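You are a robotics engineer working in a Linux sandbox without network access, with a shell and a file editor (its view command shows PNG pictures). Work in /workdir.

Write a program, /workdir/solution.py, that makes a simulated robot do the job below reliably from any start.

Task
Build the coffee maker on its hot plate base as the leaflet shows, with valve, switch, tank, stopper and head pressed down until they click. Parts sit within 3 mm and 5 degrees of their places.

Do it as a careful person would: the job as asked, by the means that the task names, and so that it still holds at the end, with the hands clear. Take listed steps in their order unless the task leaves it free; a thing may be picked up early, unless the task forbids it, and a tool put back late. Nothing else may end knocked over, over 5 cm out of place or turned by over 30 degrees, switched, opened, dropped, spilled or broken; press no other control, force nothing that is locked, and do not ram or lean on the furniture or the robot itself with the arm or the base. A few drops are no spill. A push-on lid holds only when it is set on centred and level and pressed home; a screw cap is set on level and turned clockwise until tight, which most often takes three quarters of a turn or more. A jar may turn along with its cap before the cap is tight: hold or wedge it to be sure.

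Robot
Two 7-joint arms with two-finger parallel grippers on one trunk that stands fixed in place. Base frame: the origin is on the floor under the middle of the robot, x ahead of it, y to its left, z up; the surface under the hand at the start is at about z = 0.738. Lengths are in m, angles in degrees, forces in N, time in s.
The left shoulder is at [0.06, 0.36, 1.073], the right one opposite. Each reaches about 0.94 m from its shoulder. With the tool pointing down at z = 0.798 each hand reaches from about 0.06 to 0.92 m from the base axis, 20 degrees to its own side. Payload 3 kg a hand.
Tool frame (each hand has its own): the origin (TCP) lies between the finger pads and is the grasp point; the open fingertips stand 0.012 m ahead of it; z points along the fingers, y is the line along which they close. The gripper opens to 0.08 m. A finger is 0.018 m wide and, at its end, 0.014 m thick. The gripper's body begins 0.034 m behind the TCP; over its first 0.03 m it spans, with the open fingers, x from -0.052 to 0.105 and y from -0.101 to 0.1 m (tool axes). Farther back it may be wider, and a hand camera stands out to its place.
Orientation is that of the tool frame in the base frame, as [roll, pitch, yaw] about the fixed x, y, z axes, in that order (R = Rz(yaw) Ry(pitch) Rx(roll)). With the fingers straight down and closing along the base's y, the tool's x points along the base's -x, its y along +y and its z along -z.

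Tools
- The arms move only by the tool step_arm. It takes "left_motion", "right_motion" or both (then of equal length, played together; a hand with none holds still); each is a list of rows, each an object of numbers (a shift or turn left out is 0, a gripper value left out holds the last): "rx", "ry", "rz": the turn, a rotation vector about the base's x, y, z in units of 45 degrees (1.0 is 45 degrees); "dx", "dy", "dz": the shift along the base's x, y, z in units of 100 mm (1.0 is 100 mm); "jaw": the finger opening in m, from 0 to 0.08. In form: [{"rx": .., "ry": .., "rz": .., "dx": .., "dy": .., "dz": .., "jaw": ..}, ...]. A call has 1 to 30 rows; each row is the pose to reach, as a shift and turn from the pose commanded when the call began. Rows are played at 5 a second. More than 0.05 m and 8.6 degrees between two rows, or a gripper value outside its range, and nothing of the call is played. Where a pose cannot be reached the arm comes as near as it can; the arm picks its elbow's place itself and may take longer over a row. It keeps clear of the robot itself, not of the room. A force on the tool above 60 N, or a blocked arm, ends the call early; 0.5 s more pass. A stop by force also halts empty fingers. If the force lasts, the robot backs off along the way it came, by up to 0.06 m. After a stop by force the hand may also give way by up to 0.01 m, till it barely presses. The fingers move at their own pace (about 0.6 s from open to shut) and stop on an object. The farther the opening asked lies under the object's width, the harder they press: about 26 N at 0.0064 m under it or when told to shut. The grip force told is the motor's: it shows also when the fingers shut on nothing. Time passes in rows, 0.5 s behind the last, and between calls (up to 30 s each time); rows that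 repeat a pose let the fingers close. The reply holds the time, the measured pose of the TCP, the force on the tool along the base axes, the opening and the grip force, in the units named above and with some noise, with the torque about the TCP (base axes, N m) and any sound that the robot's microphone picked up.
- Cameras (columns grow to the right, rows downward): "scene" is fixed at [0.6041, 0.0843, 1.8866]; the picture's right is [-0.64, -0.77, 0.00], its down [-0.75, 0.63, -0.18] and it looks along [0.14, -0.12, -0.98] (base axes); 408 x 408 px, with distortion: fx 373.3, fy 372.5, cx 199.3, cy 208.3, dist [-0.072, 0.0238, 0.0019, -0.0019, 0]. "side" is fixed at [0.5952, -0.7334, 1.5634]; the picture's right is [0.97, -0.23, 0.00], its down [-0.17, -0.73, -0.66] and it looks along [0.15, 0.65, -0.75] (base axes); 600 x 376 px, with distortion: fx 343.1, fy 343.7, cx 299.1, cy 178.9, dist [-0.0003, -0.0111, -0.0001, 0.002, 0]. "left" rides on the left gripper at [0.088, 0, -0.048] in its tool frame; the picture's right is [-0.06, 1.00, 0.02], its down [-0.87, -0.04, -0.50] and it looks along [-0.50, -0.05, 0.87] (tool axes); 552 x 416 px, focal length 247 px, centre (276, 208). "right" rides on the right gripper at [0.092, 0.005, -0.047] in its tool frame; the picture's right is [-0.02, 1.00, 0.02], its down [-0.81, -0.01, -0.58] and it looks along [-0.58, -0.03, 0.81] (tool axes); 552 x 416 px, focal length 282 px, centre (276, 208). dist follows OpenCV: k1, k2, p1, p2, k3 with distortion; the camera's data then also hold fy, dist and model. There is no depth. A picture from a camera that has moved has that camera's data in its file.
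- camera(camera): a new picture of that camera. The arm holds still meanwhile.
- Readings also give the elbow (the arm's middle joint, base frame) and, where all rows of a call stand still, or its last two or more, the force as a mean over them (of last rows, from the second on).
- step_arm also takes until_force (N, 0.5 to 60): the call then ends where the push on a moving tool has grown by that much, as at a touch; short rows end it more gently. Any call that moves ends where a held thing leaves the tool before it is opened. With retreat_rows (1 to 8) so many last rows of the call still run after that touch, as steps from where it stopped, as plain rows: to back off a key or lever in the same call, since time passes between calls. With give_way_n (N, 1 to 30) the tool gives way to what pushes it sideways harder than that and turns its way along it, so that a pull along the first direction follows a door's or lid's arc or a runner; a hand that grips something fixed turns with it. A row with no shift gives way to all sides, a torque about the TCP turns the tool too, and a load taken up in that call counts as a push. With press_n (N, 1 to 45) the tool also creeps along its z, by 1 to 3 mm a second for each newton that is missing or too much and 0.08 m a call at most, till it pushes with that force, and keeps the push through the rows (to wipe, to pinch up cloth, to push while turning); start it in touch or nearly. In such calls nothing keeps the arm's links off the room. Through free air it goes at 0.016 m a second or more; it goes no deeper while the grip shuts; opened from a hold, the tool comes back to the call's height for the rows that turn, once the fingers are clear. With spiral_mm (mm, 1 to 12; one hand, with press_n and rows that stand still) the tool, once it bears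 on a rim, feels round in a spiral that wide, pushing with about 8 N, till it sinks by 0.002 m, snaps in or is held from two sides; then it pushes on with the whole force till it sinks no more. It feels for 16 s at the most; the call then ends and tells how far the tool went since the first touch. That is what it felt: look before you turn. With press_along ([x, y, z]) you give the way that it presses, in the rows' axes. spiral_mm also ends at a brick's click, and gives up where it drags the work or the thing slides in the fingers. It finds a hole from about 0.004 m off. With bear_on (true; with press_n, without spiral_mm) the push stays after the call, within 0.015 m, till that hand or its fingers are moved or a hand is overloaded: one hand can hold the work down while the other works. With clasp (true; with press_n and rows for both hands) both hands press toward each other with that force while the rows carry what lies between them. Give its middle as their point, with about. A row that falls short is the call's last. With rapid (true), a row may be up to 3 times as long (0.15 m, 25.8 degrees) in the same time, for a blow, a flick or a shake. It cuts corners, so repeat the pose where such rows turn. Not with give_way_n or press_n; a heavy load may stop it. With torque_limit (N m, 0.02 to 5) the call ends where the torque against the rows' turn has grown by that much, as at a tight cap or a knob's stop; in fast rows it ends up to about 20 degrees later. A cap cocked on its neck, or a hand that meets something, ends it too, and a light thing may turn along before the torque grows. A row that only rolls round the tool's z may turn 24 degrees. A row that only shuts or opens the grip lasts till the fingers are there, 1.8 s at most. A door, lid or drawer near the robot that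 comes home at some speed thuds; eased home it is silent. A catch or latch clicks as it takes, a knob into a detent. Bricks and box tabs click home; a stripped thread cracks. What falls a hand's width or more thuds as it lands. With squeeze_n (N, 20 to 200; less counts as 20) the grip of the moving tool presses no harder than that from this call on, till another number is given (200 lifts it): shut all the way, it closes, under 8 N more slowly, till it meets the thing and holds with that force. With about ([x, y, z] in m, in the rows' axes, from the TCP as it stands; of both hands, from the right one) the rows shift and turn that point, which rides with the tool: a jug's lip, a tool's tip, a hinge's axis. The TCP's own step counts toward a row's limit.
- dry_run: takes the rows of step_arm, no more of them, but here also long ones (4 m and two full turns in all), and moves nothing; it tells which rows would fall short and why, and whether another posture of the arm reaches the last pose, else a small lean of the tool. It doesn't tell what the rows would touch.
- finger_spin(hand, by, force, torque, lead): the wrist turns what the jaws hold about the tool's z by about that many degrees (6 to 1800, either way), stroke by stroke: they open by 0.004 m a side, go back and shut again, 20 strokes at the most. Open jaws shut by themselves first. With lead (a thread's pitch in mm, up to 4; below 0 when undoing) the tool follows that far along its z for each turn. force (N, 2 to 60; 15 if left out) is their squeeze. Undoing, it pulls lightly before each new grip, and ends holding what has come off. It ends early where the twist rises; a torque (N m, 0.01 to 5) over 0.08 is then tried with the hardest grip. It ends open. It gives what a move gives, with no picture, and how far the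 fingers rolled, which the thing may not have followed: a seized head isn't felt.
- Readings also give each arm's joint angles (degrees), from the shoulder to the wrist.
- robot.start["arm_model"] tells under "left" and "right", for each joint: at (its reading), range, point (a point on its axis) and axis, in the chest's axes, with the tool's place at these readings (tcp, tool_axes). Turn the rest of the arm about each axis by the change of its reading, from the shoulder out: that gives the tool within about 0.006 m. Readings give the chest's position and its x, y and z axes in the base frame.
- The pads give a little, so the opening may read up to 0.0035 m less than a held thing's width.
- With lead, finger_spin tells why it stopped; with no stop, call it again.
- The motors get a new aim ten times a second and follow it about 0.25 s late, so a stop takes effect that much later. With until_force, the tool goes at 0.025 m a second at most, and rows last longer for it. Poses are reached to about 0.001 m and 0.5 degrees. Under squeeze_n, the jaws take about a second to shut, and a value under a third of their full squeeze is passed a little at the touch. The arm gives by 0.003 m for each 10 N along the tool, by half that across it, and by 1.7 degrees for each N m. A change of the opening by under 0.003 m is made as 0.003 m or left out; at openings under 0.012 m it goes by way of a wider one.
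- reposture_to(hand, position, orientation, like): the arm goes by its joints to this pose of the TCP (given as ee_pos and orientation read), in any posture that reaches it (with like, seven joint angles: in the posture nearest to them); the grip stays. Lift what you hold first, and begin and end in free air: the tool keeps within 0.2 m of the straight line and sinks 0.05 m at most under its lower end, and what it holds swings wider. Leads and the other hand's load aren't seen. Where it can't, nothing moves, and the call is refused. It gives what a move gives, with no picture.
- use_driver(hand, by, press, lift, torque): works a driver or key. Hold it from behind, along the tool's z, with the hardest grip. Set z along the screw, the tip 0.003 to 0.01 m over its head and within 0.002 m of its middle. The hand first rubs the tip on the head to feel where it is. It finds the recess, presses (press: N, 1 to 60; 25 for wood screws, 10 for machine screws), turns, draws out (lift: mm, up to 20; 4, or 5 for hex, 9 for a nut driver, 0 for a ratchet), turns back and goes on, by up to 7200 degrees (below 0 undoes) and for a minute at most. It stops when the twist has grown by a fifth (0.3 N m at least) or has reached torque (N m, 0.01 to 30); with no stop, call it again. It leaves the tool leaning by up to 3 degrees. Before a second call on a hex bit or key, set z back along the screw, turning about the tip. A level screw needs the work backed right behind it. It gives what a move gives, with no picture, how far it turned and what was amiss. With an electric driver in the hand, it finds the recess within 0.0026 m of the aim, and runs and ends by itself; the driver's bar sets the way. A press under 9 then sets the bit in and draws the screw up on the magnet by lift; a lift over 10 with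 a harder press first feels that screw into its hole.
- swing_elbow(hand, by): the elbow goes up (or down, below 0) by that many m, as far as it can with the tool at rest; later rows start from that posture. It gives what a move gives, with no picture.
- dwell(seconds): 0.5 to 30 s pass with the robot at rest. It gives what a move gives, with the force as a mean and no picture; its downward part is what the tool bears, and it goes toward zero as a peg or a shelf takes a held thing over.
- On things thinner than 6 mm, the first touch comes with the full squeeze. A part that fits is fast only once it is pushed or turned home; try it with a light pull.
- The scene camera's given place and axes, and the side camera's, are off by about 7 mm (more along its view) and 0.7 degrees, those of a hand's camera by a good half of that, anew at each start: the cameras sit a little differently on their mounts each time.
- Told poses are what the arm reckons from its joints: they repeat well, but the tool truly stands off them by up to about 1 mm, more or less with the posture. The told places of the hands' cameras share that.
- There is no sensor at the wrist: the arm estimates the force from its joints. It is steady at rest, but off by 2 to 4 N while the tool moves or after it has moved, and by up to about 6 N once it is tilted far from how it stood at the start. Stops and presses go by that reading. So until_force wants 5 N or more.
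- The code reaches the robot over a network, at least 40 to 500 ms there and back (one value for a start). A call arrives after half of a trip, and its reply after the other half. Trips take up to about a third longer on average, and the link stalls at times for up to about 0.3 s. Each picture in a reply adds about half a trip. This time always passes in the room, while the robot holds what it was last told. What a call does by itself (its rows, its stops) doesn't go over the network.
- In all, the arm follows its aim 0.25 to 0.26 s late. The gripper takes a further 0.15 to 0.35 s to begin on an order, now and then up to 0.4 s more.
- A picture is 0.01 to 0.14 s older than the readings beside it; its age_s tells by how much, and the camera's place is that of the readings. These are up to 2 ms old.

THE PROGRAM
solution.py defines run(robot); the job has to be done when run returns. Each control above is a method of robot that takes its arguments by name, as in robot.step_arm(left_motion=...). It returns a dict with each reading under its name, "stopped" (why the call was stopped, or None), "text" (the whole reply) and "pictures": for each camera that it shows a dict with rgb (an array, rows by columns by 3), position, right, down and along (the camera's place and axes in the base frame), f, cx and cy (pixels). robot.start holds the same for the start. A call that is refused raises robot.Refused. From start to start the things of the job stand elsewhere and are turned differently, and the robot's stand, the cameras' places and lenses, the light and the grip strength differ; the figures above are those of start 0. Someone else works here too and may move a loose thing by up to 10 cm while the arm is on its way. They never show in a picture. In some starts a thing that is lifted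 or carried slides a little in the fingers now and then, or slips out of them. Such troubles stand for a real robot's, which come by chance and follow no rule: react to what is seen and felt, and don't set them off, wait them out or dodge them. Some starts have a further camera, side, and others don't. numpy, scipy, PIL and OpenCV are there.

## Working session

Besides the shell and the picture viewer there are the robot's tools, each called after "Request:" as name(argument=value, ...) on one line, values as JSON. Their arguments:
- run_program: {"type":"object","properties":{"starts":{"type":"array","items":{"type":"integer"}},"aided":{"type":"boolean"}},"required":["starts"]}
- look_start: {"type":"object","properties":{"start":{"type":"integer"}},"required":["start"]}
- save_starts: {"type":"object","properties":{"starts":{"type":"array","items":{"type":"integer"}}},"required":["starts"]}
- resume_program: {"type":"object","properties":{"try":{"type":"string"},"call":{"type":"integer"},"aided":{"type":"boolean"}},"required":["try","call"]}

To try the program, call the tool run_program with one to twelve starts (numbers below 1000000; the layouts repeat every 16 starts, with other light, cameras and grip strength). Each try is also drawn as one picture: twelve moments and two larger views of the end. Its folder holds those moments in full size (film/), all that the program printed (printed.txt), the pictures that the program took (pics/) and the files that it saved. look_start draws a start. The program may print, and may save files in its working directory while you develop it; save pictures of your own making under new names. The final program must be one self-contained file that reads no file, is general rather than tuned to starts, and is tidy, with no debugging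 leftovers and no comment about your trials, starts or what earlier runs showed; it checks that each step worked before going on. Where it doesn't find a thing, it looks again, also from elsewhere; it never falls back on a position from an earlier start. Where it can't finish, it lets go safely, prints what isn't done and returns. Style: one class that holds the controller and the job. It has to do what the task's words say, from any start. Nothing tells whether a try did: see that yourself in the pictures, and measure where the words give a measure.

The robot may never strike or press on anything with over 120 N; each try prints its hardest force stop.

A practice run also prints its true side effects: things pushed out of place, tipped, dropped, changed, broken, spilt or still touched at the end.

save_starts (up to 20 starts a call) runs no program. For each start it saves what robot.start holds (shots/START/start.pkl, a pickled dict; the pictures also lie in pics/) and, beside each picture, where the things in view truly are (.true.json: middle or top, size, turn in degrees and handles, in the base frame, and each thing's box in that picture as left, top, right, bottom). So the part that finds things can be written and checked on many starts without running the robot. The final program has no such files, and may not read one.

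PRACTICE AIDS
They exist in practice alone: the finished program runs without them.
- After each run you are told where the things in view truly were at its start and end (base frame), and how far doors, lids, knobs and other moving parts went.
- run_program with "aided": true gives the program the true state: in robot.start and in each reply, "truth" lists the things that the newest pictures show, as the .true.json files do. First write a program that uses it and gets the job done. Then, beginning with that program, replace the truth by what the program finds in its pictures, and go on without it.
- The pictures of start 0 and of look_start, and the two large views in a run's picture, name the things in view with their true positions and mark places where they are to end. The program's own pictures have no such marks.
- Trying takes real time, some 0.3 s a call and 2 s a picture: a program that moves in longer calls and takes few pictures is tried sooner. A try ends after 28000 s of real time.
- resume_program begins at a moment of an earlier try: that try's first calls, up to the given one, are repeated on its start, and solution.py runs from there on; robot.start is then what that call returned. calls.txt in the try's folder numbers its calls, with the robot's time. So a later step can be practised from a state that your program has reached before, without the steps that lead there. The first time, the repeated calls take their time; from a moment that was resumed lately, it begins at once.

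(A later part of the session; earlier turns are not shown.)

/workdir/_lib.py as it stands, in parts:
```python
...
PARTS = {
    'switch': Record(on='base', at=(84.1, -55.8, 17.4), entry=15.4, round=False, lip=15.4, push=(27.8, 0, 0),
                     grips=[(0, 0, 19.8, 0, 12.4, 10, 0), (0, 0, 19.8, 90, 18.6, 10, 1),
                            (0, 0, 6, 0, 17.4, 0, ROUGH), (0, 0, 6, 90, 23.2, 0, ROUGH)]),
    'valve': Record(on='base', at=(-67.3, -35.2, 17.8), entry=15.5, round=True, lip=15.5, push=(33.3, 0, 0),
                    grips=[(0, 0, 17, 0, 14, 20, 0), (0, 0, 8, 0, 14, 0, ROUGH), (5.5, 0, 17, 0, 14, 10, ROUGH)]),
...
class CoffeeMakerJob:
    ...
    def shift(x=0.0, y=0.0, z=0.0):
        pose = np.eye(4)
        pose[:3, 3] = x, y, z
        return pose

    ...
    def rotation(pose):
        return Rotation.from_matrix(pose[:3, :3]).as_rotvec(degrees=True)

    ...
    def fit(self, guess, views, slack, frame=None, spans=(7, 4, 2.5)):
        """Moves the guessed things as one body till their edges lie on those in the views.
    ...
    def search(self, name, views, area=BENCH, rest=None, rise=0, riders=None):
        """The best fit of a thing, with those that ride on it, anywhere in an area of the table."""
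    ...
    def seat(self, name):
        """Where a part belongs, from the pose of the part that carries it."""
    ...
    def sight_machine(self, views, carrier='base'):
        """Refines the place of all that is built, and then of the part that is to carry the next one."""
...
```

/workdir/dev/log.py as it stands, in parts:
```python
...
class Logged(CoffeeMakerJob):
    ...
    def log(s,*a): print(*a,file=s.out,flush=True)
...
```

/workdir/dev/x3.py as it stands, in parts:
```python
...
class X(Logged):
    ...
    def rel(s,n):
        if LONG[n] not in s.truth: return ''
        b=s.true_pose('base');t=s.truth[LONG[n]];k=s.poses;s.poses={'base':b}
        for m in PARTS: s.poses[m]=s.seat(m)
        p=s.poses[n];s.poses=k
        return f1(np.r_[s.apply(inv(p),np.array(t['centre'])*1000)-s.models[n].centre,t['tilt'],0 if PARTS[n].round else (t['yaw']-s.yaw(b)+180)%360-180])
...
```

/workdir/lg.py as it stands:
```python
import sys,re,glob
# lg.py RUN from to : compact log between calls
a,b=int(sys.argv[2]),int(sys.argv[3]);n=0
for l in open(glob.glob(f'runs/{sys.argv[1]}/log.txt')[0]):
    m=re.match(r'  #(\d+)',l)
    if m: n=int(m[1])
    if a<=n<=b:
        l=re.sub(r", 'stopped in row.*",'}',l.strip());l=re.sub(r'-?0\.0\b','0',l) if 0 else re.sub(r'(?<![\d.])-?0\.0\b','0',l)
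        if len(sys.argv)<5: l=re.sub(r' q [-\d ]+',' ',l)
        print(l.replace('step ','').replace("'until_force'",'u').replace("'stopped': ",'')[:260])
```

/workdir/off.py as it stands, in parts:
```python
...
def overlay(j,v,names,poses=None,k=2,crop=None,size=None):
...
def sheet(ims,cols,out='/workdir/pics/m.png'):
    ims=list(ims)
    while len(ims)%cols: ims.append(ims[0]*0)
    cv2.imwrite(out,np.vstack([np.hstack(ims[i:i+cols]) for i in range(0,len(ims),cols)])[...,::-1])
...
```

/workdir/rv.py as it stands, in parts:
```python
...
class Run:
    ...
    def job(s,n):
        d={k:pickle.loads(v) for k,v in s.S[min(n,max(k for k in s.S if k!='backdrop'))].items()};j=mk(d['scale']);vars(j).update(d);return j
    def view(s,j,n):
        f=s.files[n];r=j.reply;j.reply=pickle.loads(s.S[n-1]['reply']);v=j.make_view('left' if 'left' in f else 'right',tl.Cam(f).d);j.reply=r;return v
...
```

```bash
cd /workdir && export OMP_NUM_THREADS=1; cat sm.py; cat st.py; python3 lg.py 036_start152 372 400 | cut -c1-260
```

```text
import sys,re,glob
# sm.py RUNGLOB : one compact paragraph per try
for d in sorted(glob.glob(f'runs/{sys.argv[1]}*')):
    o=[];cur=''
    for l in open(d+'/log.txt'):
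        w=l.split()
        if l.startswith('>'):
            if w[2]=='pick': o.append('|%s@%s%s'%(w[3][:3],w[1],w[4][0])+('>' if ' to ' in l else ''))
            elif w[2]=='TROUBLE': o.append('!%s:%s'%(w[1],' '.join(w[4:])[-48:]))
            elif w[2]=='END':
                E=[(n,[float(x) for x in v.split()]) for n,v in re.findall(r'(\w+)\[(.*?)\]',l)]
                o.append('\n   END %d %s cpu%s'%(len(E),[(n,v) for n,v in E if (v[0]**2+v[1]**2+v[2]**2)**.5>2.2 or max(v[3],abs(v[4]))>2],w[-1]))
            elif w[2] not in('review','survey'): o.append('<%s>'%' '.join(w[1:])[:90])
        elif w[:1]==['down']: o.append('%.0f'%float(w[3]))
        elif 'spiral_mm' in l: o.append('S')
        elif 'Error' in l or 'Traceback' in l: o.append(l.strip())
        if "'heard'" in l: o.append(re.search(r"'heard': '(.*?)'",l)[1].replace('snap','*'))
    print(d[5:],' '.join(o))
import sys,re,glob,numpy as np
np.set_printoptions(precision=1,suppress=True)
E={};R={}
for p in sys.argv[1:]:
  for d in sorted(glob.glob(f'runs/{p}*')):
    for l in open(d+'/log.txt'):
        if ' END ' in l:
            for n,v in re.findall(r'(\w+)\[(.*?)\]',l): E.setdefault(n,[]).append(np.array(v.split(),float))
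        elif l.startswith('>') and ' review ' in l and 'true [' in l:
            a,b=[np.array(x.split(),float) for x in re.findall(r'\[(.*?)\]',l)];R.setdefault(l.split()[3],[]).append(b[:3]-a[:3])
for n,v in E.items(): print('%-8s'%n,len(v),'mean',np.mean(v,0),'sd',np.std(v,0),'| true-seen',np.mean(R[n],0),np.std(R[n],0))
#372 l 11 [0 0 -14.4] {u: 6} -> [698.9 131.8 970.4] F [2.6 -1.6 4.0] w12.7 g62 
down [1.0 0.5 1.2 0 0 0.2] true [1.8 0.2 1.2 0 1.0]
#373 l 3 [-0.5 1.0 0]  -> [698.5 132.6 970.5] F [1.7 -2.8 3.9] w12.7 g62 
over [0.2 0.2 1.3 0 0 0.2] true [0.8 0.2 1.2 0 1.0]
down [0.2 0.2 1.3 0 0 0.2] true [0.8 0.2 1.2 0 1.0]
#374 l 3 [0 0 3.5]  -> [698.2 132.9 971.1] F [2.7 -3.2 0.3] w12.7 g62 
#375 l 3 [0 0 0]  -> [698.2 133.0 971.1] F [2.1 -3.1 0.3] w22.7 g0 
#376 l 8 [0 0 50.0]  -> [697.6 132.8 1021.2] F [1.8 -0.9 -0.9] w22.7 g0 
#377 l 6 [-9.2 -16.7 84.6]  -> [689.2 115.7 1106.5] F [1.6 -0.4 -0.1] w80.0 g0 
#378 cam left
#379 l 6 [-110.7 -3.2 -30.4]  -> [577.8 112.9 1076.3] F [0.8 -1.3 1.4] w80.0 g0 
#380 cam left
sight_machine base 0.98 213 [1.2 -1.2 0 0 0 0.3]
sight_tube tube 0.99 65 [0 0 0 -0.4 -0.3 0]
sight_machine head 0.77 666 [1.1 0.7 0 0 0 -0.3]
<genexpr> arm 0.96 233 [0.4 -1.3 -0.7 -0.1 0.9 -0.2]
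<genexpr> arm 0.96 231 [-0.9 -0.4 -0.4 0 0.8 0]
> 380 review arm [-1.6 -0.7 0.5 -0.1 0.9 0] true [0.8 -0.8 1.2 1.0 0] False
> 380 nudge arm
#381 l 7 [119.1 19.8 -46.3]  -> [697.3 132.9 1029.7] F [1.2 -1.3 -0.2] w22.5 g0 
#382 cam left
sight_part arm 0.89 146 [-0.8 0.6 0 0 0 0]
sight_part arm 0.89 146 [-0.1 0 0 0 0 0]
#383 l 6 [0.6 0.9 -32.0]  -> [697.4 133.4 997.1] F [0.7 -1.1 1.1] w22.5 g0 
#384 cam left
sight_part arm 0.94 136 [-0.4 0.1 0 0 0 0]
sight_part arm 0.90 284 [-0.1 0 0 0 0 0]
#385 l 3 [0.1 0.6 -4.0]  -> [697.6 134.5 993.5] F [1.8 -1.9 0.4] w22.5 g0 
#386 l 8 [0 0 -21.5] {u: 8} -> [697.7 133.9 972.0] F [0.9 -1.9 0.4] w22.5 g0 
#387 l 3 [0.2 -0.2 -2.4] {u: 8} -> [697.9 134.0 969.7] F [1.3 -0.3 -1.4] w22.5 g0 
#388 l 3 [0 0 0] {'squeeze_n': 20} -> [698.2 134.0 969.7] F [1.8 -0.4 -1.3] w13.4 g17 
#389 l 3 [0 0 1.0]  -> [698.1 134.1 970.9] F [2.4 -0.8 -1.6] w13.4 g16 
#390 l 3 [-0.2 -2.2 -0.5] {u: 8} -> [698.2 131.5 969.9] F [2.7 -0.6 0] w13.4 g16 
#391 l 3 [-0.1 -0.3 -0.3] {u: 8} -> [698.2 131.5 969.9] F [3.1 -0.5 0] w13.4 g16 
#392 l 3 [-0.1 -0.3 -0.7] {u: 8} -> [698.1 131.2 969.6] F [1.8 -1.9 0.1] w13.4 g16 
#393 l 3 [0 0 1.6]  -> [698.3 131.2 970.7] F [0.7 -1.4 0] w13.4 g16 
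#394 l 3 [0 0 0]  -> [698.3 131.2 970.7] F [0.7 -1.4 0] w22.4 g0 
#395 l 8 [0 0 50.0]  -> [697.8 131.3 1020.6] F [1.3 -1.8 -0.7] w22.4 g0 
#396 l 6 [-9.4 -17.0 85.2]  -> [688.5 114.5 1106.0] F [2.2 -1.4 0.8] w80.0 g0 
#397 cam left
#398 l 6 [-110.7 -3.2 -30.3]  -> [577.5 111.1 1075.2] F [1.7 -1.5 -0.2] w80.0 g0 
#399 cam left
sight_machine base 0.96 237 [0.3 -0.3 0 0 0 0]
sight_tube tube 0.98 69 [0 0 0 -0.1 0.6 0]
sight_machine head 0.78 667 [0 0.4 0 0 0 0]
<genexpr> arm 0.95 232 [1.2 -0.5 -0.5 0 0.8 0]
<genexpr> arm 0.95 231 [0.7 -0.4 0 0.1 0.7 0]
> 399 review arm [0.8 -0.4 0.4 0.3 0.8 0.1] true [2.8 0.2 1.2 1.0 0] False
> 399 pick cover left 4 [0 0 23.8 0 -15.0 0]
#400 l 13 [10.4 337.7 -246.3]  -> [587.6 449.3 828.9] F [1.9 -1.8 -0.5] w36.3 g0 
```

```bash
cd /workdir && cat dev/log.py dev/x3.py; ls runs/036_start152; tail -30 runs/036_start152/printed.txt
```

```text
import pickle,time,traceback
np.set_printoptions(precision=2,suppress=True,linewidth=200)
LONG=dict(base='hot plate base',tube='riser tube',jug='steel jug',cone='filter cone',mesh='mesh filter',arm='spray arm',cover='top cover',valve='inlet valve',switch='rocker switch',tank='water tank',stopper='jug stopper',head='brew head')
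def f1(v): return '['+' '.join('%.1f'%a for a in np.ravel(v))+']'
class Logged(CoffeeMakerJob):
    def __init__(s,robot):
        s.n=0;s.out=open('log.txt','w');s.full=open('texts.txt','w');s.truth={t['name']:t for t in robot.start.get('truth',[])};s.t0=time.process_time();s.states={}
        robot.start.setdefault('arm_model',{h:{'point':[[.06,.36*g,0]]} for h,g in SIDES.items()})
        super().__init__(robot);s.resumed='RESUME' in globals()
        if s.resumed:
            import base64,zlib
            s.n=RESUME[0];vars(s).update({k:pickle.loads(v) for k,v in pickle.loads(zlib.decompress(base64.b64decode(RESUME[1]))).items()});s.set_scale(s.scale)
    def log(s,*a): print(*a,file=s.out,flush=True)
    def six(s,p): return f1(np.r_[p[:3,3],s.rotation(p)])
    def call(s,control,**a):
        s.states[s.n]={k:pickle.dumps(v) for k,v in vars(s).items() if k in('poses','mounts','scale','table','built','held','brackets','aims','lost','room','clicked')}
        s.states[s.n]['reply']=pickle.dumps({k:v for k,v in s.reply.items() if k!='pictures'})
        s.states['backdrop']=s.backdrop
        r=super().call(control,**a);s.n+=1
        print(s.n,control,r['text'],file=s.full,flush=True)
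        for t in r.get('truth',[]): s.truth[t['name']]=t
        h=a.get('hand') or ('left' if 'left_motion' in a else 'right')
        extra={k:v for k,v in r.items() if not k.startswith(('left','right','chest')) and k not in('text','time','pictures','truth') and v}
        if 'stopped' in extra: extra['stopped']=extra['stopped'].split('): ',1)[-1].replace('the force on the tool changed by as much as was asked','TOUCH').split('; the commanded')[0]
        if control=='camera': s.log('  #%d cam'%s.n,a['camera'],extra or '')
        elif control=='dry_run': s.log('  #%d dry'%s.n,extra)
        else:
            rows=a.get(h+'_motion',[{}])
            s.log('  #%d'%s.n,control[:4],h[0],len(rows),f1([rows[-1].get(k,0)*100 for k in('dx','dy','dz')]),{k:v for k,v in a.items() if 'motion' not in k and control=='step_arm'} or '','->',f1(s.tool(h)[:3,3]),'F',f1(s.force(h)),'w%.1f'%s.width(h),'g%.0f'%r[h+'_finger_force'],'q',*[int(q) for q in r[h+'_joint angles'][2:]],extra or '')
        return r
    def dump(s): pickle.dump(s.states,open('states.pkl','wb'))
    def true_pose(s,n):
        t=s.truth[LONG[n]];c=s.models[n].centre
        return s.shift(*np.array(t['centre'])*1000)@s.turn(z=t['yaw'])@s.shift(*-c)
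import sys
_print=print
class X(Logged):
    def note(s,*a): s.log('>',s.n,*a)
    def fit(s,g,views,slack,*a,**k):
        f=super().fit(g,views,slack,*a,**k);who=sys._getframe(1).f_code.co_name;n=next(iter(g))
        if who!='search' and (who!='check_loose' or f.count>25 and f.score<.5):
            fr=a[0] if a else k.get('frame',g[n]);s.log('   ',who,n,'%.2f'%f.score,f.count,s.six(inv(fr)@f.pose@inv(g[n])@fr))
        return f
    def search(s,n,*a,**k):
        f=super().search(n,*a,**k);s.log('    search',n,'%.2f'%f.score,f.count,s.six(f.pose) if f.count else '');return f
    def survey(s):
        if s.resumed: return
        super().survey()
        if s.truth: s.note('survey scale %.3f/%.3f table %.1f/%.0f'%(s.scale,s.truth[LONG['base']]['size'][0]/.211,s.table,s.truth[LONG['base']]['foot_top_z'][0]*1000))
    def where(s,tag):
        if s.held: s.log('   ',tag,s.six(inv(s.seat(s.held.name))@s.carried()),'true',s.rel(s.held.name))
    def rel(s,n):
        if LONG[n] not in s.truth: return ''
        b=s.true_pose('base');t=s.truth[LONG[n]];k=s.poses;s.poses={'base':b}
        for m in PARTS: s.poses[m]=s.seat(m)
        p=s.poses[n];s.poses=k
        return f1(np.r_[s.apply(inv(p),np.array(t['centre'])*1000)-s.models[n].centre,t['tilt'],0 if PARTS[n].round else (t['yaw']-s.yaw(b)+180)%360-180])
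    def pick(s,p):
        n,spot=p.name,p.spot
        s.note('pick',n,p.hand,'%.0f'%p.cost,s.six(p.pick.pose@DOWN),'' if spot is None else 'to '+s.six(spot));super().pick(p)
    def push_aside(s,p):
        s.note('shove',p.name,p.hand,s.six(p.spot));return super().push_aside(p)
    def find_again(s,n):
        try: super().find_again(n)
        finally:
            if LONG[n] in s.truth: t=s.truth[LONG[n]];s.note('true',n,f1(np.array(t['centre'])*1000),t['tilt'],'seen',f1(s.apply(s.poses[n],s.models[n].centre)) if n in s.poses else '',round(s.tilt(s.poses[n])) if n in s.poses else '')
    def nudge(s,n):
        s.note('nudge',n);super().nudge(n)
    def descend(s,t):
        s.where('over');h=super().descend(t);s.where('down');return h
    def review(s,h,n):
        super().review(h,n);s.note('review',n,s.six(inv(s.seat(n))@s.poses[n]),'true',s.rel(n),s.clicked)
    def advance(s,n):
        try: return super().advance(n)
        except Exception as e: s.note('TROUBLE',n,str(e)[:200]);raise
    def persist(s,step,n):
        if LAST in s.built and n not in s.built: return False
        if step.__name__=='install' and n in s.built: s.built.remove(n);return True
        return super().persist(step,n)
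    def centre(s,n,*a):
        try: return super().centre(n,*a)
        except Exception as e: s.note('TROUBLE',n,str(e)[:200]);raise
def run(robot):
    s=X(robot)
    try: s.run()
    except Exception: traceback.print_exc(file=s.out);print('CRASH')
    if s.truth:
        s.call('camera',camera='scene');s.note('END',*[n+s.rel(n) for n in s.built[1:]],'cpu %.0f'%(time.process_time()-s.t0))
    s.dump();s.out.flush()
calls.txt
film
film.png
log.txt
pics
printed.txt
solution.py
states.pkl
texts.txt
cover: the cover is not where it was
The coffee maker is built.
```

```bash
cd /workdir && export OMP_NUM_THREADS=1; python3 st.py 036 028 020 ; grep -h " END " runs/036*/log.txt | sed 's/.*head\[/head[/' | cut -c1-200; for d in runs/036* runs/028* runs/020* runs/029*; do echo $d; grep -h "review arm\|nudge arm" $d/log.txt; done
```

```text
switch   20 mean [-0.  -0.2  0.5  0.   0.1] sd [0.5 0.8 0.4 0.  0.4] | true-seen [-0.   0.3 -0. ] [0.6 0.8 0.5]
valve    19 mean [-0.1 -0.1 -0.1  0.1  0. ] sd [0.3 0.5 0.6 0.3 0. ] | true-seen [0.2 0.3 0.1] [0.5 0.5 0.7]
tube     19 mean [0.  0.  0.1 0.1 0. ] sd [0.5 0.6 0.6 0.2 0. ] | true-seen [0.4 0.3 0.4] [0.9 0.7 0.7]
tank     18 mean [-0.1  0.2  0.3  0.   0.1] sd [0.4 0.5 0.5 0.  0.3] | true-seen [ 0.   0.3 -0.1] [0.4 0.6 0.6]
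jug      18 mean [ 0.  -0.4  0.   0.   0. ] sd [0.6 0.8 0.5 0.  0.9] | true-seen [ 0.1 -0.   0.4] [0.6 0.8 0.6]
stopper  18 mean [-0.2 -0.3 -0.3  0.   0. ] sd [0.6 0.6 0.4 0.  0. ] | true-seen [-0.3 -0.4  0.2] [0.8 0.9 0.4]
head     18 mean [-0.3  0.2  0.3  0.   0.1] sd [0.5 0.5 0.6 0.  0.2] | true-seen [-0.2 -0.3  0.2] [0.6 0.4 0.7]
cone     18 mean [-0.7  0.2  0.5  0.   0. ] sd [0.4 0.6 0.6 0.  0. ] | true-seen [-0.4  0.1  0.1] [0.4 0.7 0.7]
mesh     18 mean [-0.8  0.   0.4  0.   0.1] sd [0.7 0.8 0.6 0.  0.6] | true-seen [-0.8  0.4 -0.4] [0.6 0.8 0.6]
arm      17 mean [ 0.1 -0.1  0.3  1.   0. ] sd [1.  0.4 0.6 0.  0.5] | true-seen [ 0.   0.1 -0.2] [0.8 0.4 0.6]
cover    17 mean [ 0.   0.3  0.4  0.  -0.1] sd [0.4 0.5 0.6 0.  0.2] | true-seen [0.1 0.3 0.1] [0.8 0.5 0.7]
head[-0.2 0.6 -0.1 0.0 0.0] cone[-0.6 0.5 -0.4 0.0 0.0] mesh[-0.6 0.5 -0.4 0.0 0.0] arm[0.2 -0.3 -0.7 1.0 -1.0] cover[0.7 0.9 -0.7 0.0 0.0] cpu 78
head[-1.0 -0.0 0.1 0.0 0.0] cone[-0.9 0.5 0.3 0.0 0.0] mesh[0.4 1.1 0.3 0.0 0.0] arm[-0.0 0.2 0.3 1.0 0.0] cover[-0.1 -0.6 -0.1 0.0 0.0] cpu 76
head[-1.1 0.6 0.3 0.0 0.0] cone[-1.0 0.8 0.8 0.0 0.0] mesh[-1.0 0.8 0.8 0.0 0.0] arm[-0.9 0.2 -0.2 1.0 1.0] cover[-0.5 1.2 1.0 0.0 0.0] cpu 107
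head[-1.0 0.8 -0.1 0.0 0.0] cone[-1.3 1.0 0.6 0.0 0.0] mesh[-2.0 -0.2 0.6 0.0 0.0] arm[-0.9 0.7 0.3 1.0 -1.0] cover[-0.0 0.8 0.3 0.0 0.0] cpu 80
head[-0.1 -0.6 -0.4 0.0 0.0] cone[-0.7 -1.3 0.1 0.0 0.0] mesh[-0.7 -1.3 0.1 0.0 -1.0] arm[-0.1 -0.4 0.1 1.0 0.0] cover[-0.8 0.4 0.3 0.0 0.0] cpu 75
head[-0.8 -0.0 0.8 0.0 0.0] cone[-0.7 -0.0 1.2 0.0 0.0] mesh[0.5 -0.9 1.1 0.0 0.0] arm[-0.4 -0.3 0.8 1.0 0.0] cover[0.2 -0.1 0.3 0.0 0.0] cpu 59
head[0.2 0.2 1.3 0.0 0.0] cone[-0.6 0.3 1.2 0.0 0.0] mesh[-1.6 0.3 1.1 0.0 1.0] arm[2.8 0.2 1.2 1.0 0.0] cover[0.2 0.0 1.4 0.0 0.0] cpu 67
head[0.2 0.2 1.1 0.0 0.0] cone[-1.2 -1.0 0.8 0.0 0.0] mesh[-1.2 -2.0 0.7 0.0 1.0] arm[0.7 -1.0 1.1 1.0 1.0] cover[0.2 0.0 0.4 0.0 0.0] cpu 70
runs/036_start144
> 354 review arm [0.0 -0.2 0.6 -0.1 0.8 -0.8] true [0.2 -0.3 -0.7 1.0 -1.0] False
runs/036_start145
> 389 review arm [0.3 -0.2 0.0 0.1 1.0 -0.1] true [-0.0 0.2 0.3 1.0 0.0] False
runs/036_start146
> 488 review arm [-0.2 0.3 1.0 0.2 0.9 0.1] true [-0.9 0.2 -0.2 1.0 0.0] False
runs/036_start147
> 392 review arm [-0.4 -0.1 0.1 0.1 0.9 -0.6] true [-0.7 -0.5 0.3 1.0 -1.0] False
runs/036_start148
> 408 review arm [0.2 0.1 0.3 0.0 0.9 -0.1] true [-0.1 -0.4 0.1 1.0 0.0] False
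runs/036_start150
> 348 review arm [0.4 -0.4 0.9 0.3 1.1 0.1] true [-0.4 -0.3 0.8 1.0 0.0] False
runs/036_start152
> 380 review arm [-1.6 -0.7 0.5 -0.1 0.9 0.0] true [0.8 -0.8 1.2 1.0 0.0] False
> 380 nudge arm
> 399 review arm [0.8 -0.4 0.4 0.3 0.8 0.1] true [2.8 0.2 1.2 1.0 0.0] False
runs/036_start154
> 349 review arm [1.2 -1.0 0.9 0.1 0.9 -0.3] true [0.7 -1.0 1.1 1.0 0.0] False
> 349 nudge arm
> 370 review arm [1.0 -0.3 0.4 0.2 0.9 0.4] true [0.7 -1.0 1.1 1.0 1.0] False
runs/028_start123
> 345 review arm [-1.1 -0.9 0.1 0.0 1.2 -0.0] true [-1.3 -0.7 -0.3 1.0 0.0] False
> 345 nudge arm
> 364 review arm [-0.3 0.0 0.2 -0.1 1.3 0.1] true [-1.2 0.3 -0.3 1.0 0.0] False
runs/028_start124
> 372 review arm [0.5 -0.5 0.9 0.3 0.8 -0.2] true [0.8 -0.5 1.4 1.0 1.0] False
runs/028_start125
> 345 review arm [-0.4 0.0 1.4 -0.1 0.5 -0.0] true [-0.8 0.2 0.9 1.0 0.0] False
runs/028_start126
> 390 review arm [-0.1 -0.6 0.4 0.4 0.9 0.0] true [-0.8 -0.3 -0.0 1.0 0.0] False
runs/028_start127
> 355 review arm [0.3 0.2 0.5 0.2 0.7 -0.2] true [0.7 0.0 0.1 1.0 0.0] False
runs/028_start128
runs/020_start115
> 392 review arm [0.6 -0.9 0.9 0.0 1.0 0.0] true [0.2 -0.3 0.3 1.0 0.0] False
runs/020_start116
runs/020_start117
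> 409 review arm [-0.8 -0.6 0.1 0.1 0.9 -0.2] true [-0.5 0.0 -0.4 1.0 0.0] False
runs/020_start118
runs/020_start119
> 406 review arm [0.9 0.6 0.5 -0.2 0.8 0.1] true [1.6 0.1 0.4 1.0 0.0] False
runs/020_start130
> 386 review arm [0.2 -0.5 0.5 0.1 0.7 -0.2] true [-0.1 -0.2 0.2 1.0 0.0] False
runs/029_start129
runs/029_start131
> 464 review arm [0.3 -0.4 1.1 0.2 1.0 -0.4] true [0.2 -0.3 0.7 1.0 0.0] False
runs/029_start132
> 523 review arm [0.0 -0.4 -0.2 0.0 0.7 0.2] true [0.1 0.3 0.2 1.0 1.0] False
runs/029_start133
> 480 review arm [-0.7 -0.9 2.2 -0.2 0.9 -0.4] true [-0.3 -1.0 0.0 1.0 -1.0] False
```

```bash
cd /workdir && export OMP_NUM_THREADS=1; cat rv.py; python3 rv.py 036_start152 1.6 2 397 399; python3 lg.py 036_start152 350 372 | cut -c1-200 | grep -v "^#"
```

```text
from off import *
import os,re
class Run:
    def __init__(s,r):
        s.d=glob.glob(f'/workdir/runs/{r}')[0];s.S=pickle.load(open(s.d+'/states.pkl','rb'))
        cams=[int(l.split()[0]) for l in open(s.d+'/calls.txt') if l.strip().endswith('camera')]
        fs=sorted((f for f in glob.glob(s.d+'/pics/*.png') if not os.path.basename(f).startswith('000')),key=lambda f:int(os.path.basename(f).split('_')[0]))
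        s.files=dict(zip(cams[::-1],fs[::-1]))
    def job(s,n):
        d={k:pickle.loads(v) for k,v in s.S[min(n,max(k for k in s.S if k!='backdrop'))].items()};j=mk(d['scale']);vars(j).update(d);return j
    def view(s,j,n):
        f=s.files[n];r=j.reply;j.reply=pickle.loads(s.S[n-1]['reply']);v=j.make_view('left' if 'left' in f else 'right',tl.Cam(f).d);j.reply=r;return v
if __name__=='__main__':
    R=Run(sys.argv[1]);k=float(sys.argv[2]);ims=[]
    for a in sys.argv[4:]:
        n=int(a.rstrip('r'));j=R.job(n);v=R.view(j,n)
        if j.held: j.poses[j.held.name]=j.tool(j.held.hand)@j.held.pose
        im=overlay(j,v,[] if a.endswith('r') else list(j.poses),k=k);cv2.putText(im,str(n),(3,14),0,.5,(255,255,0),1);ims.append(im)
    sheet(ims,int(sys.argv[3]))
sight_machine base 1.00 314 [-0.1 -0.2 0 0 0 0.2]
sight_tube tube 1.00 42 [0 0 0 -0.2 0 0]
sight_machine cone 0.95 217 [0.2 -0.3 0 0 0 0]
<genexpr> mesh 0.86 610 [-0.2 -0.3 -0.1 0.2 0.1 0]
<genexpr> mesh 0.86 615 [-0.7 0.1 0.5 0.2 0 -0.2]
> 350 review mesh [-0.8 0.1 0.8 0.2 0 -0.2] true [-1.6 0.3 1.1 0 1.0] False
> 350 pick arm left 4 [-32.2 0 13.6 0 5.0 0]
sight_part arm 0.94 164 [0.1 -0.8 0 0 0 0]
sight_part arm 0.94 164 [0 0 0 0 0 0]
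sight_part arm 0.96 126 [-0.2 0.2 0 0 0 0]
sight_part arm 0.95 290 [0 -0.1 0 0 0 0]
check_grip arm 0.57 30 [0.2 -0.1 0.2 0 0 0]
check_grip arm 1.00 30 [0.2 -0.1 0.2 0 0 0]
sight_machine base 0.93 58 [1.3 -0.9 0 0 0 -0.6]
sight_machine base 0.68 420 [0.8 -0.3 0 0 0 -0.3]
sight_tube tube 0.98 64 [0 0 0 0.1 0 0]
sight_machine head 0.64 353 [0.1 -0.1 0 0 0 0.2]
check_grip arm 1.00 30 [0.2 -0.1 0.2 0 -0.1 0]
sight_machine base 0.77 70 [0.3 -0.4 0 0 0 0]
sight_machine base 0.75 393 [-0.2 0.3 0 0 0 -0.1]
sight_tube tube 0.99 48 [0 0 0 0.1 0.3 0]
sight_machine head 0.72 328 [0 -0.1 0 0 0 0]
over [1.0 -0.1 13.7 -0.1 -0.1 0.2] true [1.8 0.2 14.2 0 1.0]
down [1.0 0.5 1.2 0 0 0.2] true [1.8 0.2 1.2 0 1.0]
```

View /workdir/pics/m.png

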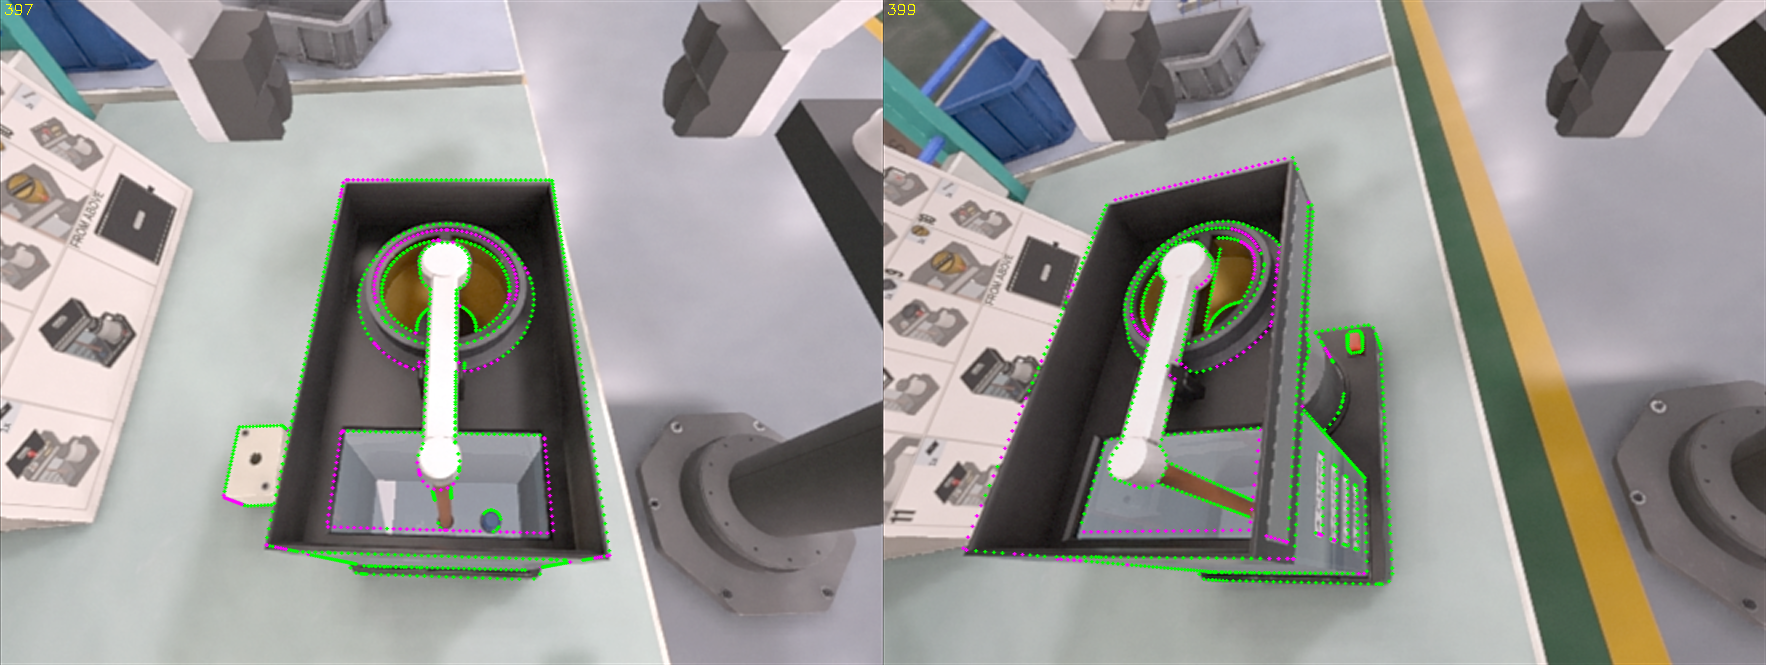

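```bash
cd /workdir && export OMP_NUM_THREADS=1; grep -h "survey scale" runs/036*/log.txt; cat > t29.py <<'E'
from rv import *
import re
# review variants: head fit with/without z slack, then the part; compare with truth rel. head
res={}
for d in sorted(sum([glob.glob(f'runs/{p}*') for p in sys.argv[2:]],[])):
    L=open(d+'/log.txt').read().split('\n');R=None
    name=sys.argv[1]
    end=[l for l in L if ' END ' in l]
    if not end or 'head[' not in end[0]: continue
    hd=np.array(re.search(r'head\[(.*?)\]',end[0])[1].split(),float)[:2]
    for l in L:
        if l.startswith('>') and f' review {name} ' in l:
            n=int(l.split()[1]);a,b=[np.array(x.split(),float) for x in re.findall(r'\[(.*?)\]',l)]
            R=R or Run(d[5:]);cams=[c for c in sorted(R.files) if c<=n][-2:]
            out=[]
            for hz,az in ((0,1),(2,1),(2,2)):
                j=R.job(n-1);vs=[R.view(j,c) for c in cams]
                j.sight_machine(vs)
                h=j.fit({'head':j.poses['head']},vs,(1,1,hz,0,0,.5));dz=(h.pose-j.poses['head'])[2,3]
                for m in ('cone','mesh'): 
                    if m in j.built: j.poses[m]=h.pose@inv(j.poses['head'])@j.poses[m]
                j.poses['head']=h.pose
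                f=j.fit({name:j.shift(z=dz)@j.poses[name]},vs,(4,4,az,1,1,3*(not PARTS[name].round)),spans=(10,5,2.5))
                o=(inv(j.seat(name))@f.pose)[:3,3];e=o[:2]-(b[:2]-hd);res.setdefault((hz,az),[]).append(e)
                out.append('%.2f dz%.1f e[%.1f %.1f]'%(h.score,dz,*e))
            print(d[5:],n,*out,sep=' | ')
for k,v in res.items(): print(k,np.mean(v,0).round(2),np.std(v,0).round(2))
E
python3 t29.py arm 036 028 020
```

```text
> 32 survey scale 0.961/0.962 table 738.1/738
> 32 survey scale 0.982/0.981 table 740.1/740
> 32 survey scale 0.953/0.953 table 732.9/733
> 32 survey scale 0.961/0.962 table 738.0/738
> 32 survey scale 0.952/0.953 table 749.2/749
> 32 survey scale 0.989/0.991 table 738.6/739
> 32 survey scale 1.007/1.009 table 745.5/744
> 32 survey scale 0.998/1.000 table 735.8/735
020_start115 | 392 | 0.91 dz-0.0 e[0.4 0.4] | 0.92 dz-0.1 e[0.4 0.4] | 0.92 dz-0.1 e[0.5 0.4]
020_start117 | 409 | 0.85 dz-0.0 e[-0.1 -0.6] | 0.85 dz-0.2 e[-0.1 -0.6] | 0.85 dz-0.2 e[-0.1 -0.6]
020_start119 | 406 | 0.82 dz-0.0 e[-0.5 0.6] | 0.82 dz-0.2 e[-0.4 0.6] | 0.82 dz-0.2 e[-0.4 0.6]
020_start130 | 386 | 0.88 dz-0.0 e[-0.0 -0.3] | 0.88 dz-0.2 e[-0.0 -0.3] | 0.88 dz-0.2 e[-0.2 -0.2]
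028_start123 | 345 | 0.85 dz-0.0 e[-0.7 -0.6] | 0.85 dz-0.0 e[-0.7 -0.5] | 0.85 dz-0.0 e[-0.7 -0.5]
028_start123 | 364 | 0.85 dz-0.0 e[-0.0 -0.7] | 0.86 dz-0.2 e[-0.0 -0.6] | 0.86 dz-0.2 e[0.1 -0.6]
028_start124 | 372 | 0.87 dz0.0 e[-0.3 1.0] | 0.87 dz0.1 e[-0.4 0.9] | 0.87 dz0.1 e[-0.2 1.1]
028_start125 | 345 | 0.84 dz0.0 e[0.6 -0.2] | 0.83 dz0.8 e[0.4 -0.2] | 0.83 dz0.8 e[0.4 -0.2]
028_start126 | 390 | 0.80 dz-0.0 e[0.0 0.5] | 0.80 dz-0.2 e[0.1 0.5] | 0.80 dz-0.2 e[0.1 0.5]
028_start127 | 355 | 0.88 dz-0.0 e[-0.5 -0.2] | 0.89 dz-0.7 e[-0.6 -0.1] | 0.89 dz-0.7 e[-0.5 -0.1]
036_start144 | 354 | 0.88 dz-0.0 e[-0.4 0.7] | 0.88 dz-0.2 e[-0.4 0.7] | 0.88 dz-0.2 e[-0.4 0.7]
036_start145 | 389 | 0.82 dz-0.0 e[-0.6 -0.4] | 0.82 dz-0.2 e[-0.6 -0.4] | 0.82 dz-0.2 e[-0.5 -0.3]
036_start146 | 488 | 0.90 dz0.0 e[-0.4 0.7] | 0.89 dz0.3 e[-0.3 0.6] | 0.89 dz0.3 e[-0.3 0.6]
036_start147 | 392 | 0.87 dz-0.0 e[-0.7 1.2] | 0.87 dz-0.4 e[-0.8 1.2] | 0.87 dz-0.4 e[-0.8 1.2]
036_start148 | 408 | 0.85 dz0.0 e[0.2 -0.1] | 0.84 dz0.1 e[0.2 -0.1] | 0.84 dz0.1 e[0.3 -0.0]
036_start150 | 348 | 0.89 dz-0.0 e[0.0 -0.1] | 0.90 dz-0.5 e[-0.1 -0.1] | 0.90 dz-0.5 e[0.0 -0.1]
036_start152 | 380 | 0.76 dz-0.0 e[-2.2 0.3] | 0.80 dz-1.2 e[-2.1 0.4] | 0.80 dz-1.2 e[-2.1 0.4]
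036_start152 | 399 | 0.78 dz-0.0 e[-1.8 -0.4] | 0.79 dz-1.0 e[-1.5 -0.3] | 0.79 dz-1.0 e[-1.5 -0.3]
036_start154 | 349 | 0.91 dz-0.0 e[0.8 0.1] | 0.91 dz-0.6 e[0.7 0.2] | 0.91 dz-0.6 e[0.7 0.2]
036_start154 | 370 | 0.76 dz0.0 e[0.5 0.9] | 0.77 dz0.3 e[0.4 0.9] | 0.77 dz0.3 e[0.6 0.9]
(0, 1) [-0.29  0.14] [0.7  0.55]
(2, 1) [-0.29  0.16] [0.65 0.54]
(2, 2) [-0.24  0.17] [0.66 0.54]
```

```bash
cd /workdir && export OMP_NUM_THREADS=1; cat off.py | head -60; cat > t30.py <<'E'
from rv import *
R=Run('036_start152');j=R.job(379);vs=[R.view(j,c) for c in (378,380)]
print({h:np.r_[m[:3,3],j.rotation(m)].round(2) for h,m in j.mounts.items()})
for v in vs:
    for n in ('base','head','cone','mesh','arm','tank'):
        p=j.poses[n];f=j.fit({n:p},[v],(3,3,0,0,0,1));o=inv(j.poses['base'])[:3,:3]@(f.pose-p)[:3,3]
        print(n,'%.2f'%f.score,f.count,o.round(1))
    print()
print('arm belief',(inv(j.seat('arm'))@j.poses['arm'])[:3,3],'head belief',(inv(j.seat('head'))@j.poses['head'])[:3,3])
ims=[overlay(j,v,['head','arm','base'],k=3)[250:1150,x0:x0+900] for v,x0 in zip(vs,(380,100))]
sheet(ims,2)
E
python3 t30.py
```

```text
import glob,pickle,json,sys,time,numpy as np,cv2
import tl
np.set_printoptions(precision=2,suppress=True,linewidth=170)
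SRC=''.join(open(f).read() for f in ['/workdir/src/a_shapes.py','/workdir/src/a2_consts.py']+sorted(glob.glob('/workdir/src/[b-h]_*.py')))
open('/workdir/_lib.py','w').write(SRC)
from _lib import *
import _lib
LONG=dict(base='hot plate base',tube='riser tube',jug='steel jug',cone='filter cone',mesh='mesh filter',arm='spray arm',cover='top cover',valve='inlet valve',switch='rocker switch',tank='water tank',stopper='jug stopper',head='brew head')
def mk(scale=1.,table=738.):
    j=CoffeeMakerJob.__new__(CoffeeMakerJob);j.mounts={h:np.eye(4) for h in SIDES};j.table=table;j.poses={};j.failed_grips=[];j.lost={};j.backdrop=np.zeros((1,3));j.brackets={};j.held=None;j.shoulders={h:np.array([60,360*s,1073.]) for h,s in SIDES.items()};j.set_scale(scale);return j
def tscale(T):
    r=tl.truth(10);return sum(sum(T[n]['size']) for n in LONG.values())/sum(sum(r[n]['size']) for n in LONG.values())
def tposes(j,T):
    o={}
    for n,l in LONG.items():
        if l not in T: continue
        t=T[l];c=j.models[n].centre
        o[n]=j.shift(*np.array(t['centre'])*1000)@j.turn(z=t['yaw'])@j.shift(-c[0],-c[1],-t['size'][2]*500)
    return o
def overlay(j,v,names,poses=None,k=2,crop=None,size=None):
    poses={**j.poses,**(poses or {})}
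    im=((v.rgb/255)**.65*255).astype(np.uint8);o=np.zeros(2)
    if crop:
        px=j.project(v,j.apply(poses[crop],j.models[crop].cloud))[0];px=np.clip(px,0,[551,415])
        c=(px.min(0)+px.max(0))/2;h=np.ptp(px,axis=0).max()/2+12;k=size/2/h;o=c-h
        im=cv2.warpAffine(im,np.array([[k,0,-o[0]*k],[0,k,-o[1]*k]]),(size,size),flags=cv2.INTER_CUBIC)
    else: im=cv2.warpAffine(im,np.array([[k,0,0],[0,k,0.]]),(int(552*k),int(416*k)),flags=cv2.INTER_CUBIC)
    for n in names:
        e=j.expected_edges(v,n,poses)
        if not len(e.points): continue
        px=j.project(v,e.points)[0];off,d=j.find_edges(v,px,e,2)
        for p,a,b in zip(px,off,d):
            cv2.circle(im,tuple(int(q) for q in (p-o)*k*16),20,(0,255,0) if abs(a)<1.2 and b>.5 else (255,0,255),-1,cv2.LINE_AA,4)
    return im[::-1,::-1].copy()
def sheet(ims,cols,out='/workdir/pics/m.png'):
    ims=list(ims)
    while len(ims)%cols: ims.append(ims[0]*0)
    cv2.imwrite(out,np.vstack([np.hstack(ims[i:i+cols]) for i in range(0,len(ims),cols)])[...,::-1])
def oldview(j,st,h,d):
    j.reply=st;rel=np.linalg.inv(j.make_view(h,st['pictures'][h]).told)@j.tool(h)
    v=j.make_view(h,d);v.tool=v.told@rel;v.hands=[('finger',v.tool@j.turn(z=a)@j.shift(y=40)) for a in(0,180)];return v
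def fileviews(j,files,s):
    st=tl.start(s);return [oldview(j,st,'left' if 'left' in f else 'right',tl.Cam(f).d) for f in files]
def surveyviews(j,s):
    st,o=pickle.load(open(f'/workdir/runs/007_start{s}/survey.pkl','rb'))
    return [oldview(j,st,h,r['pictures'][h]) for h,r in o if h!='scene']
{'left': array([-0.05,  2.47,  6.76,  0.19,  0.04, -0.49]), 'right': array([-1.45, -3.06, -5.04,  0.  ,  0.05, -0.18])}
base 1.00 48 [ 1.4 -0.8 -0. ]
head 0.74 365 [ 2.7 -0.5 -0. ]
cone 0.97 83 [ 1.9 -1.  -0. ]
mesh 0.63 202 [ 1.  -0.4 -0. ]
arm 0.91 134 [-0.8 -1.1 -0. ]
tank 0.93 68 [ 0.7 -0.9 -0. ]

base 0.96 127 [ 1.2 -1.6 -0. ]
head 0.84 305 [ 0.1 -0.4 -0. ]
cone 0.80 78 [ 0.8 -1.4 -0. ]
mesh 0.76 156 [-0.  -0.9 -0. ]
arm 0.90 101 [-0.6 -2.  -0. ]
tank 0.99 167 [ 0.8 -1.7 -0. ]

arm belief [0.22 0.15 1.26] head belief [ 0.24 -0.31 -0.  ]
```

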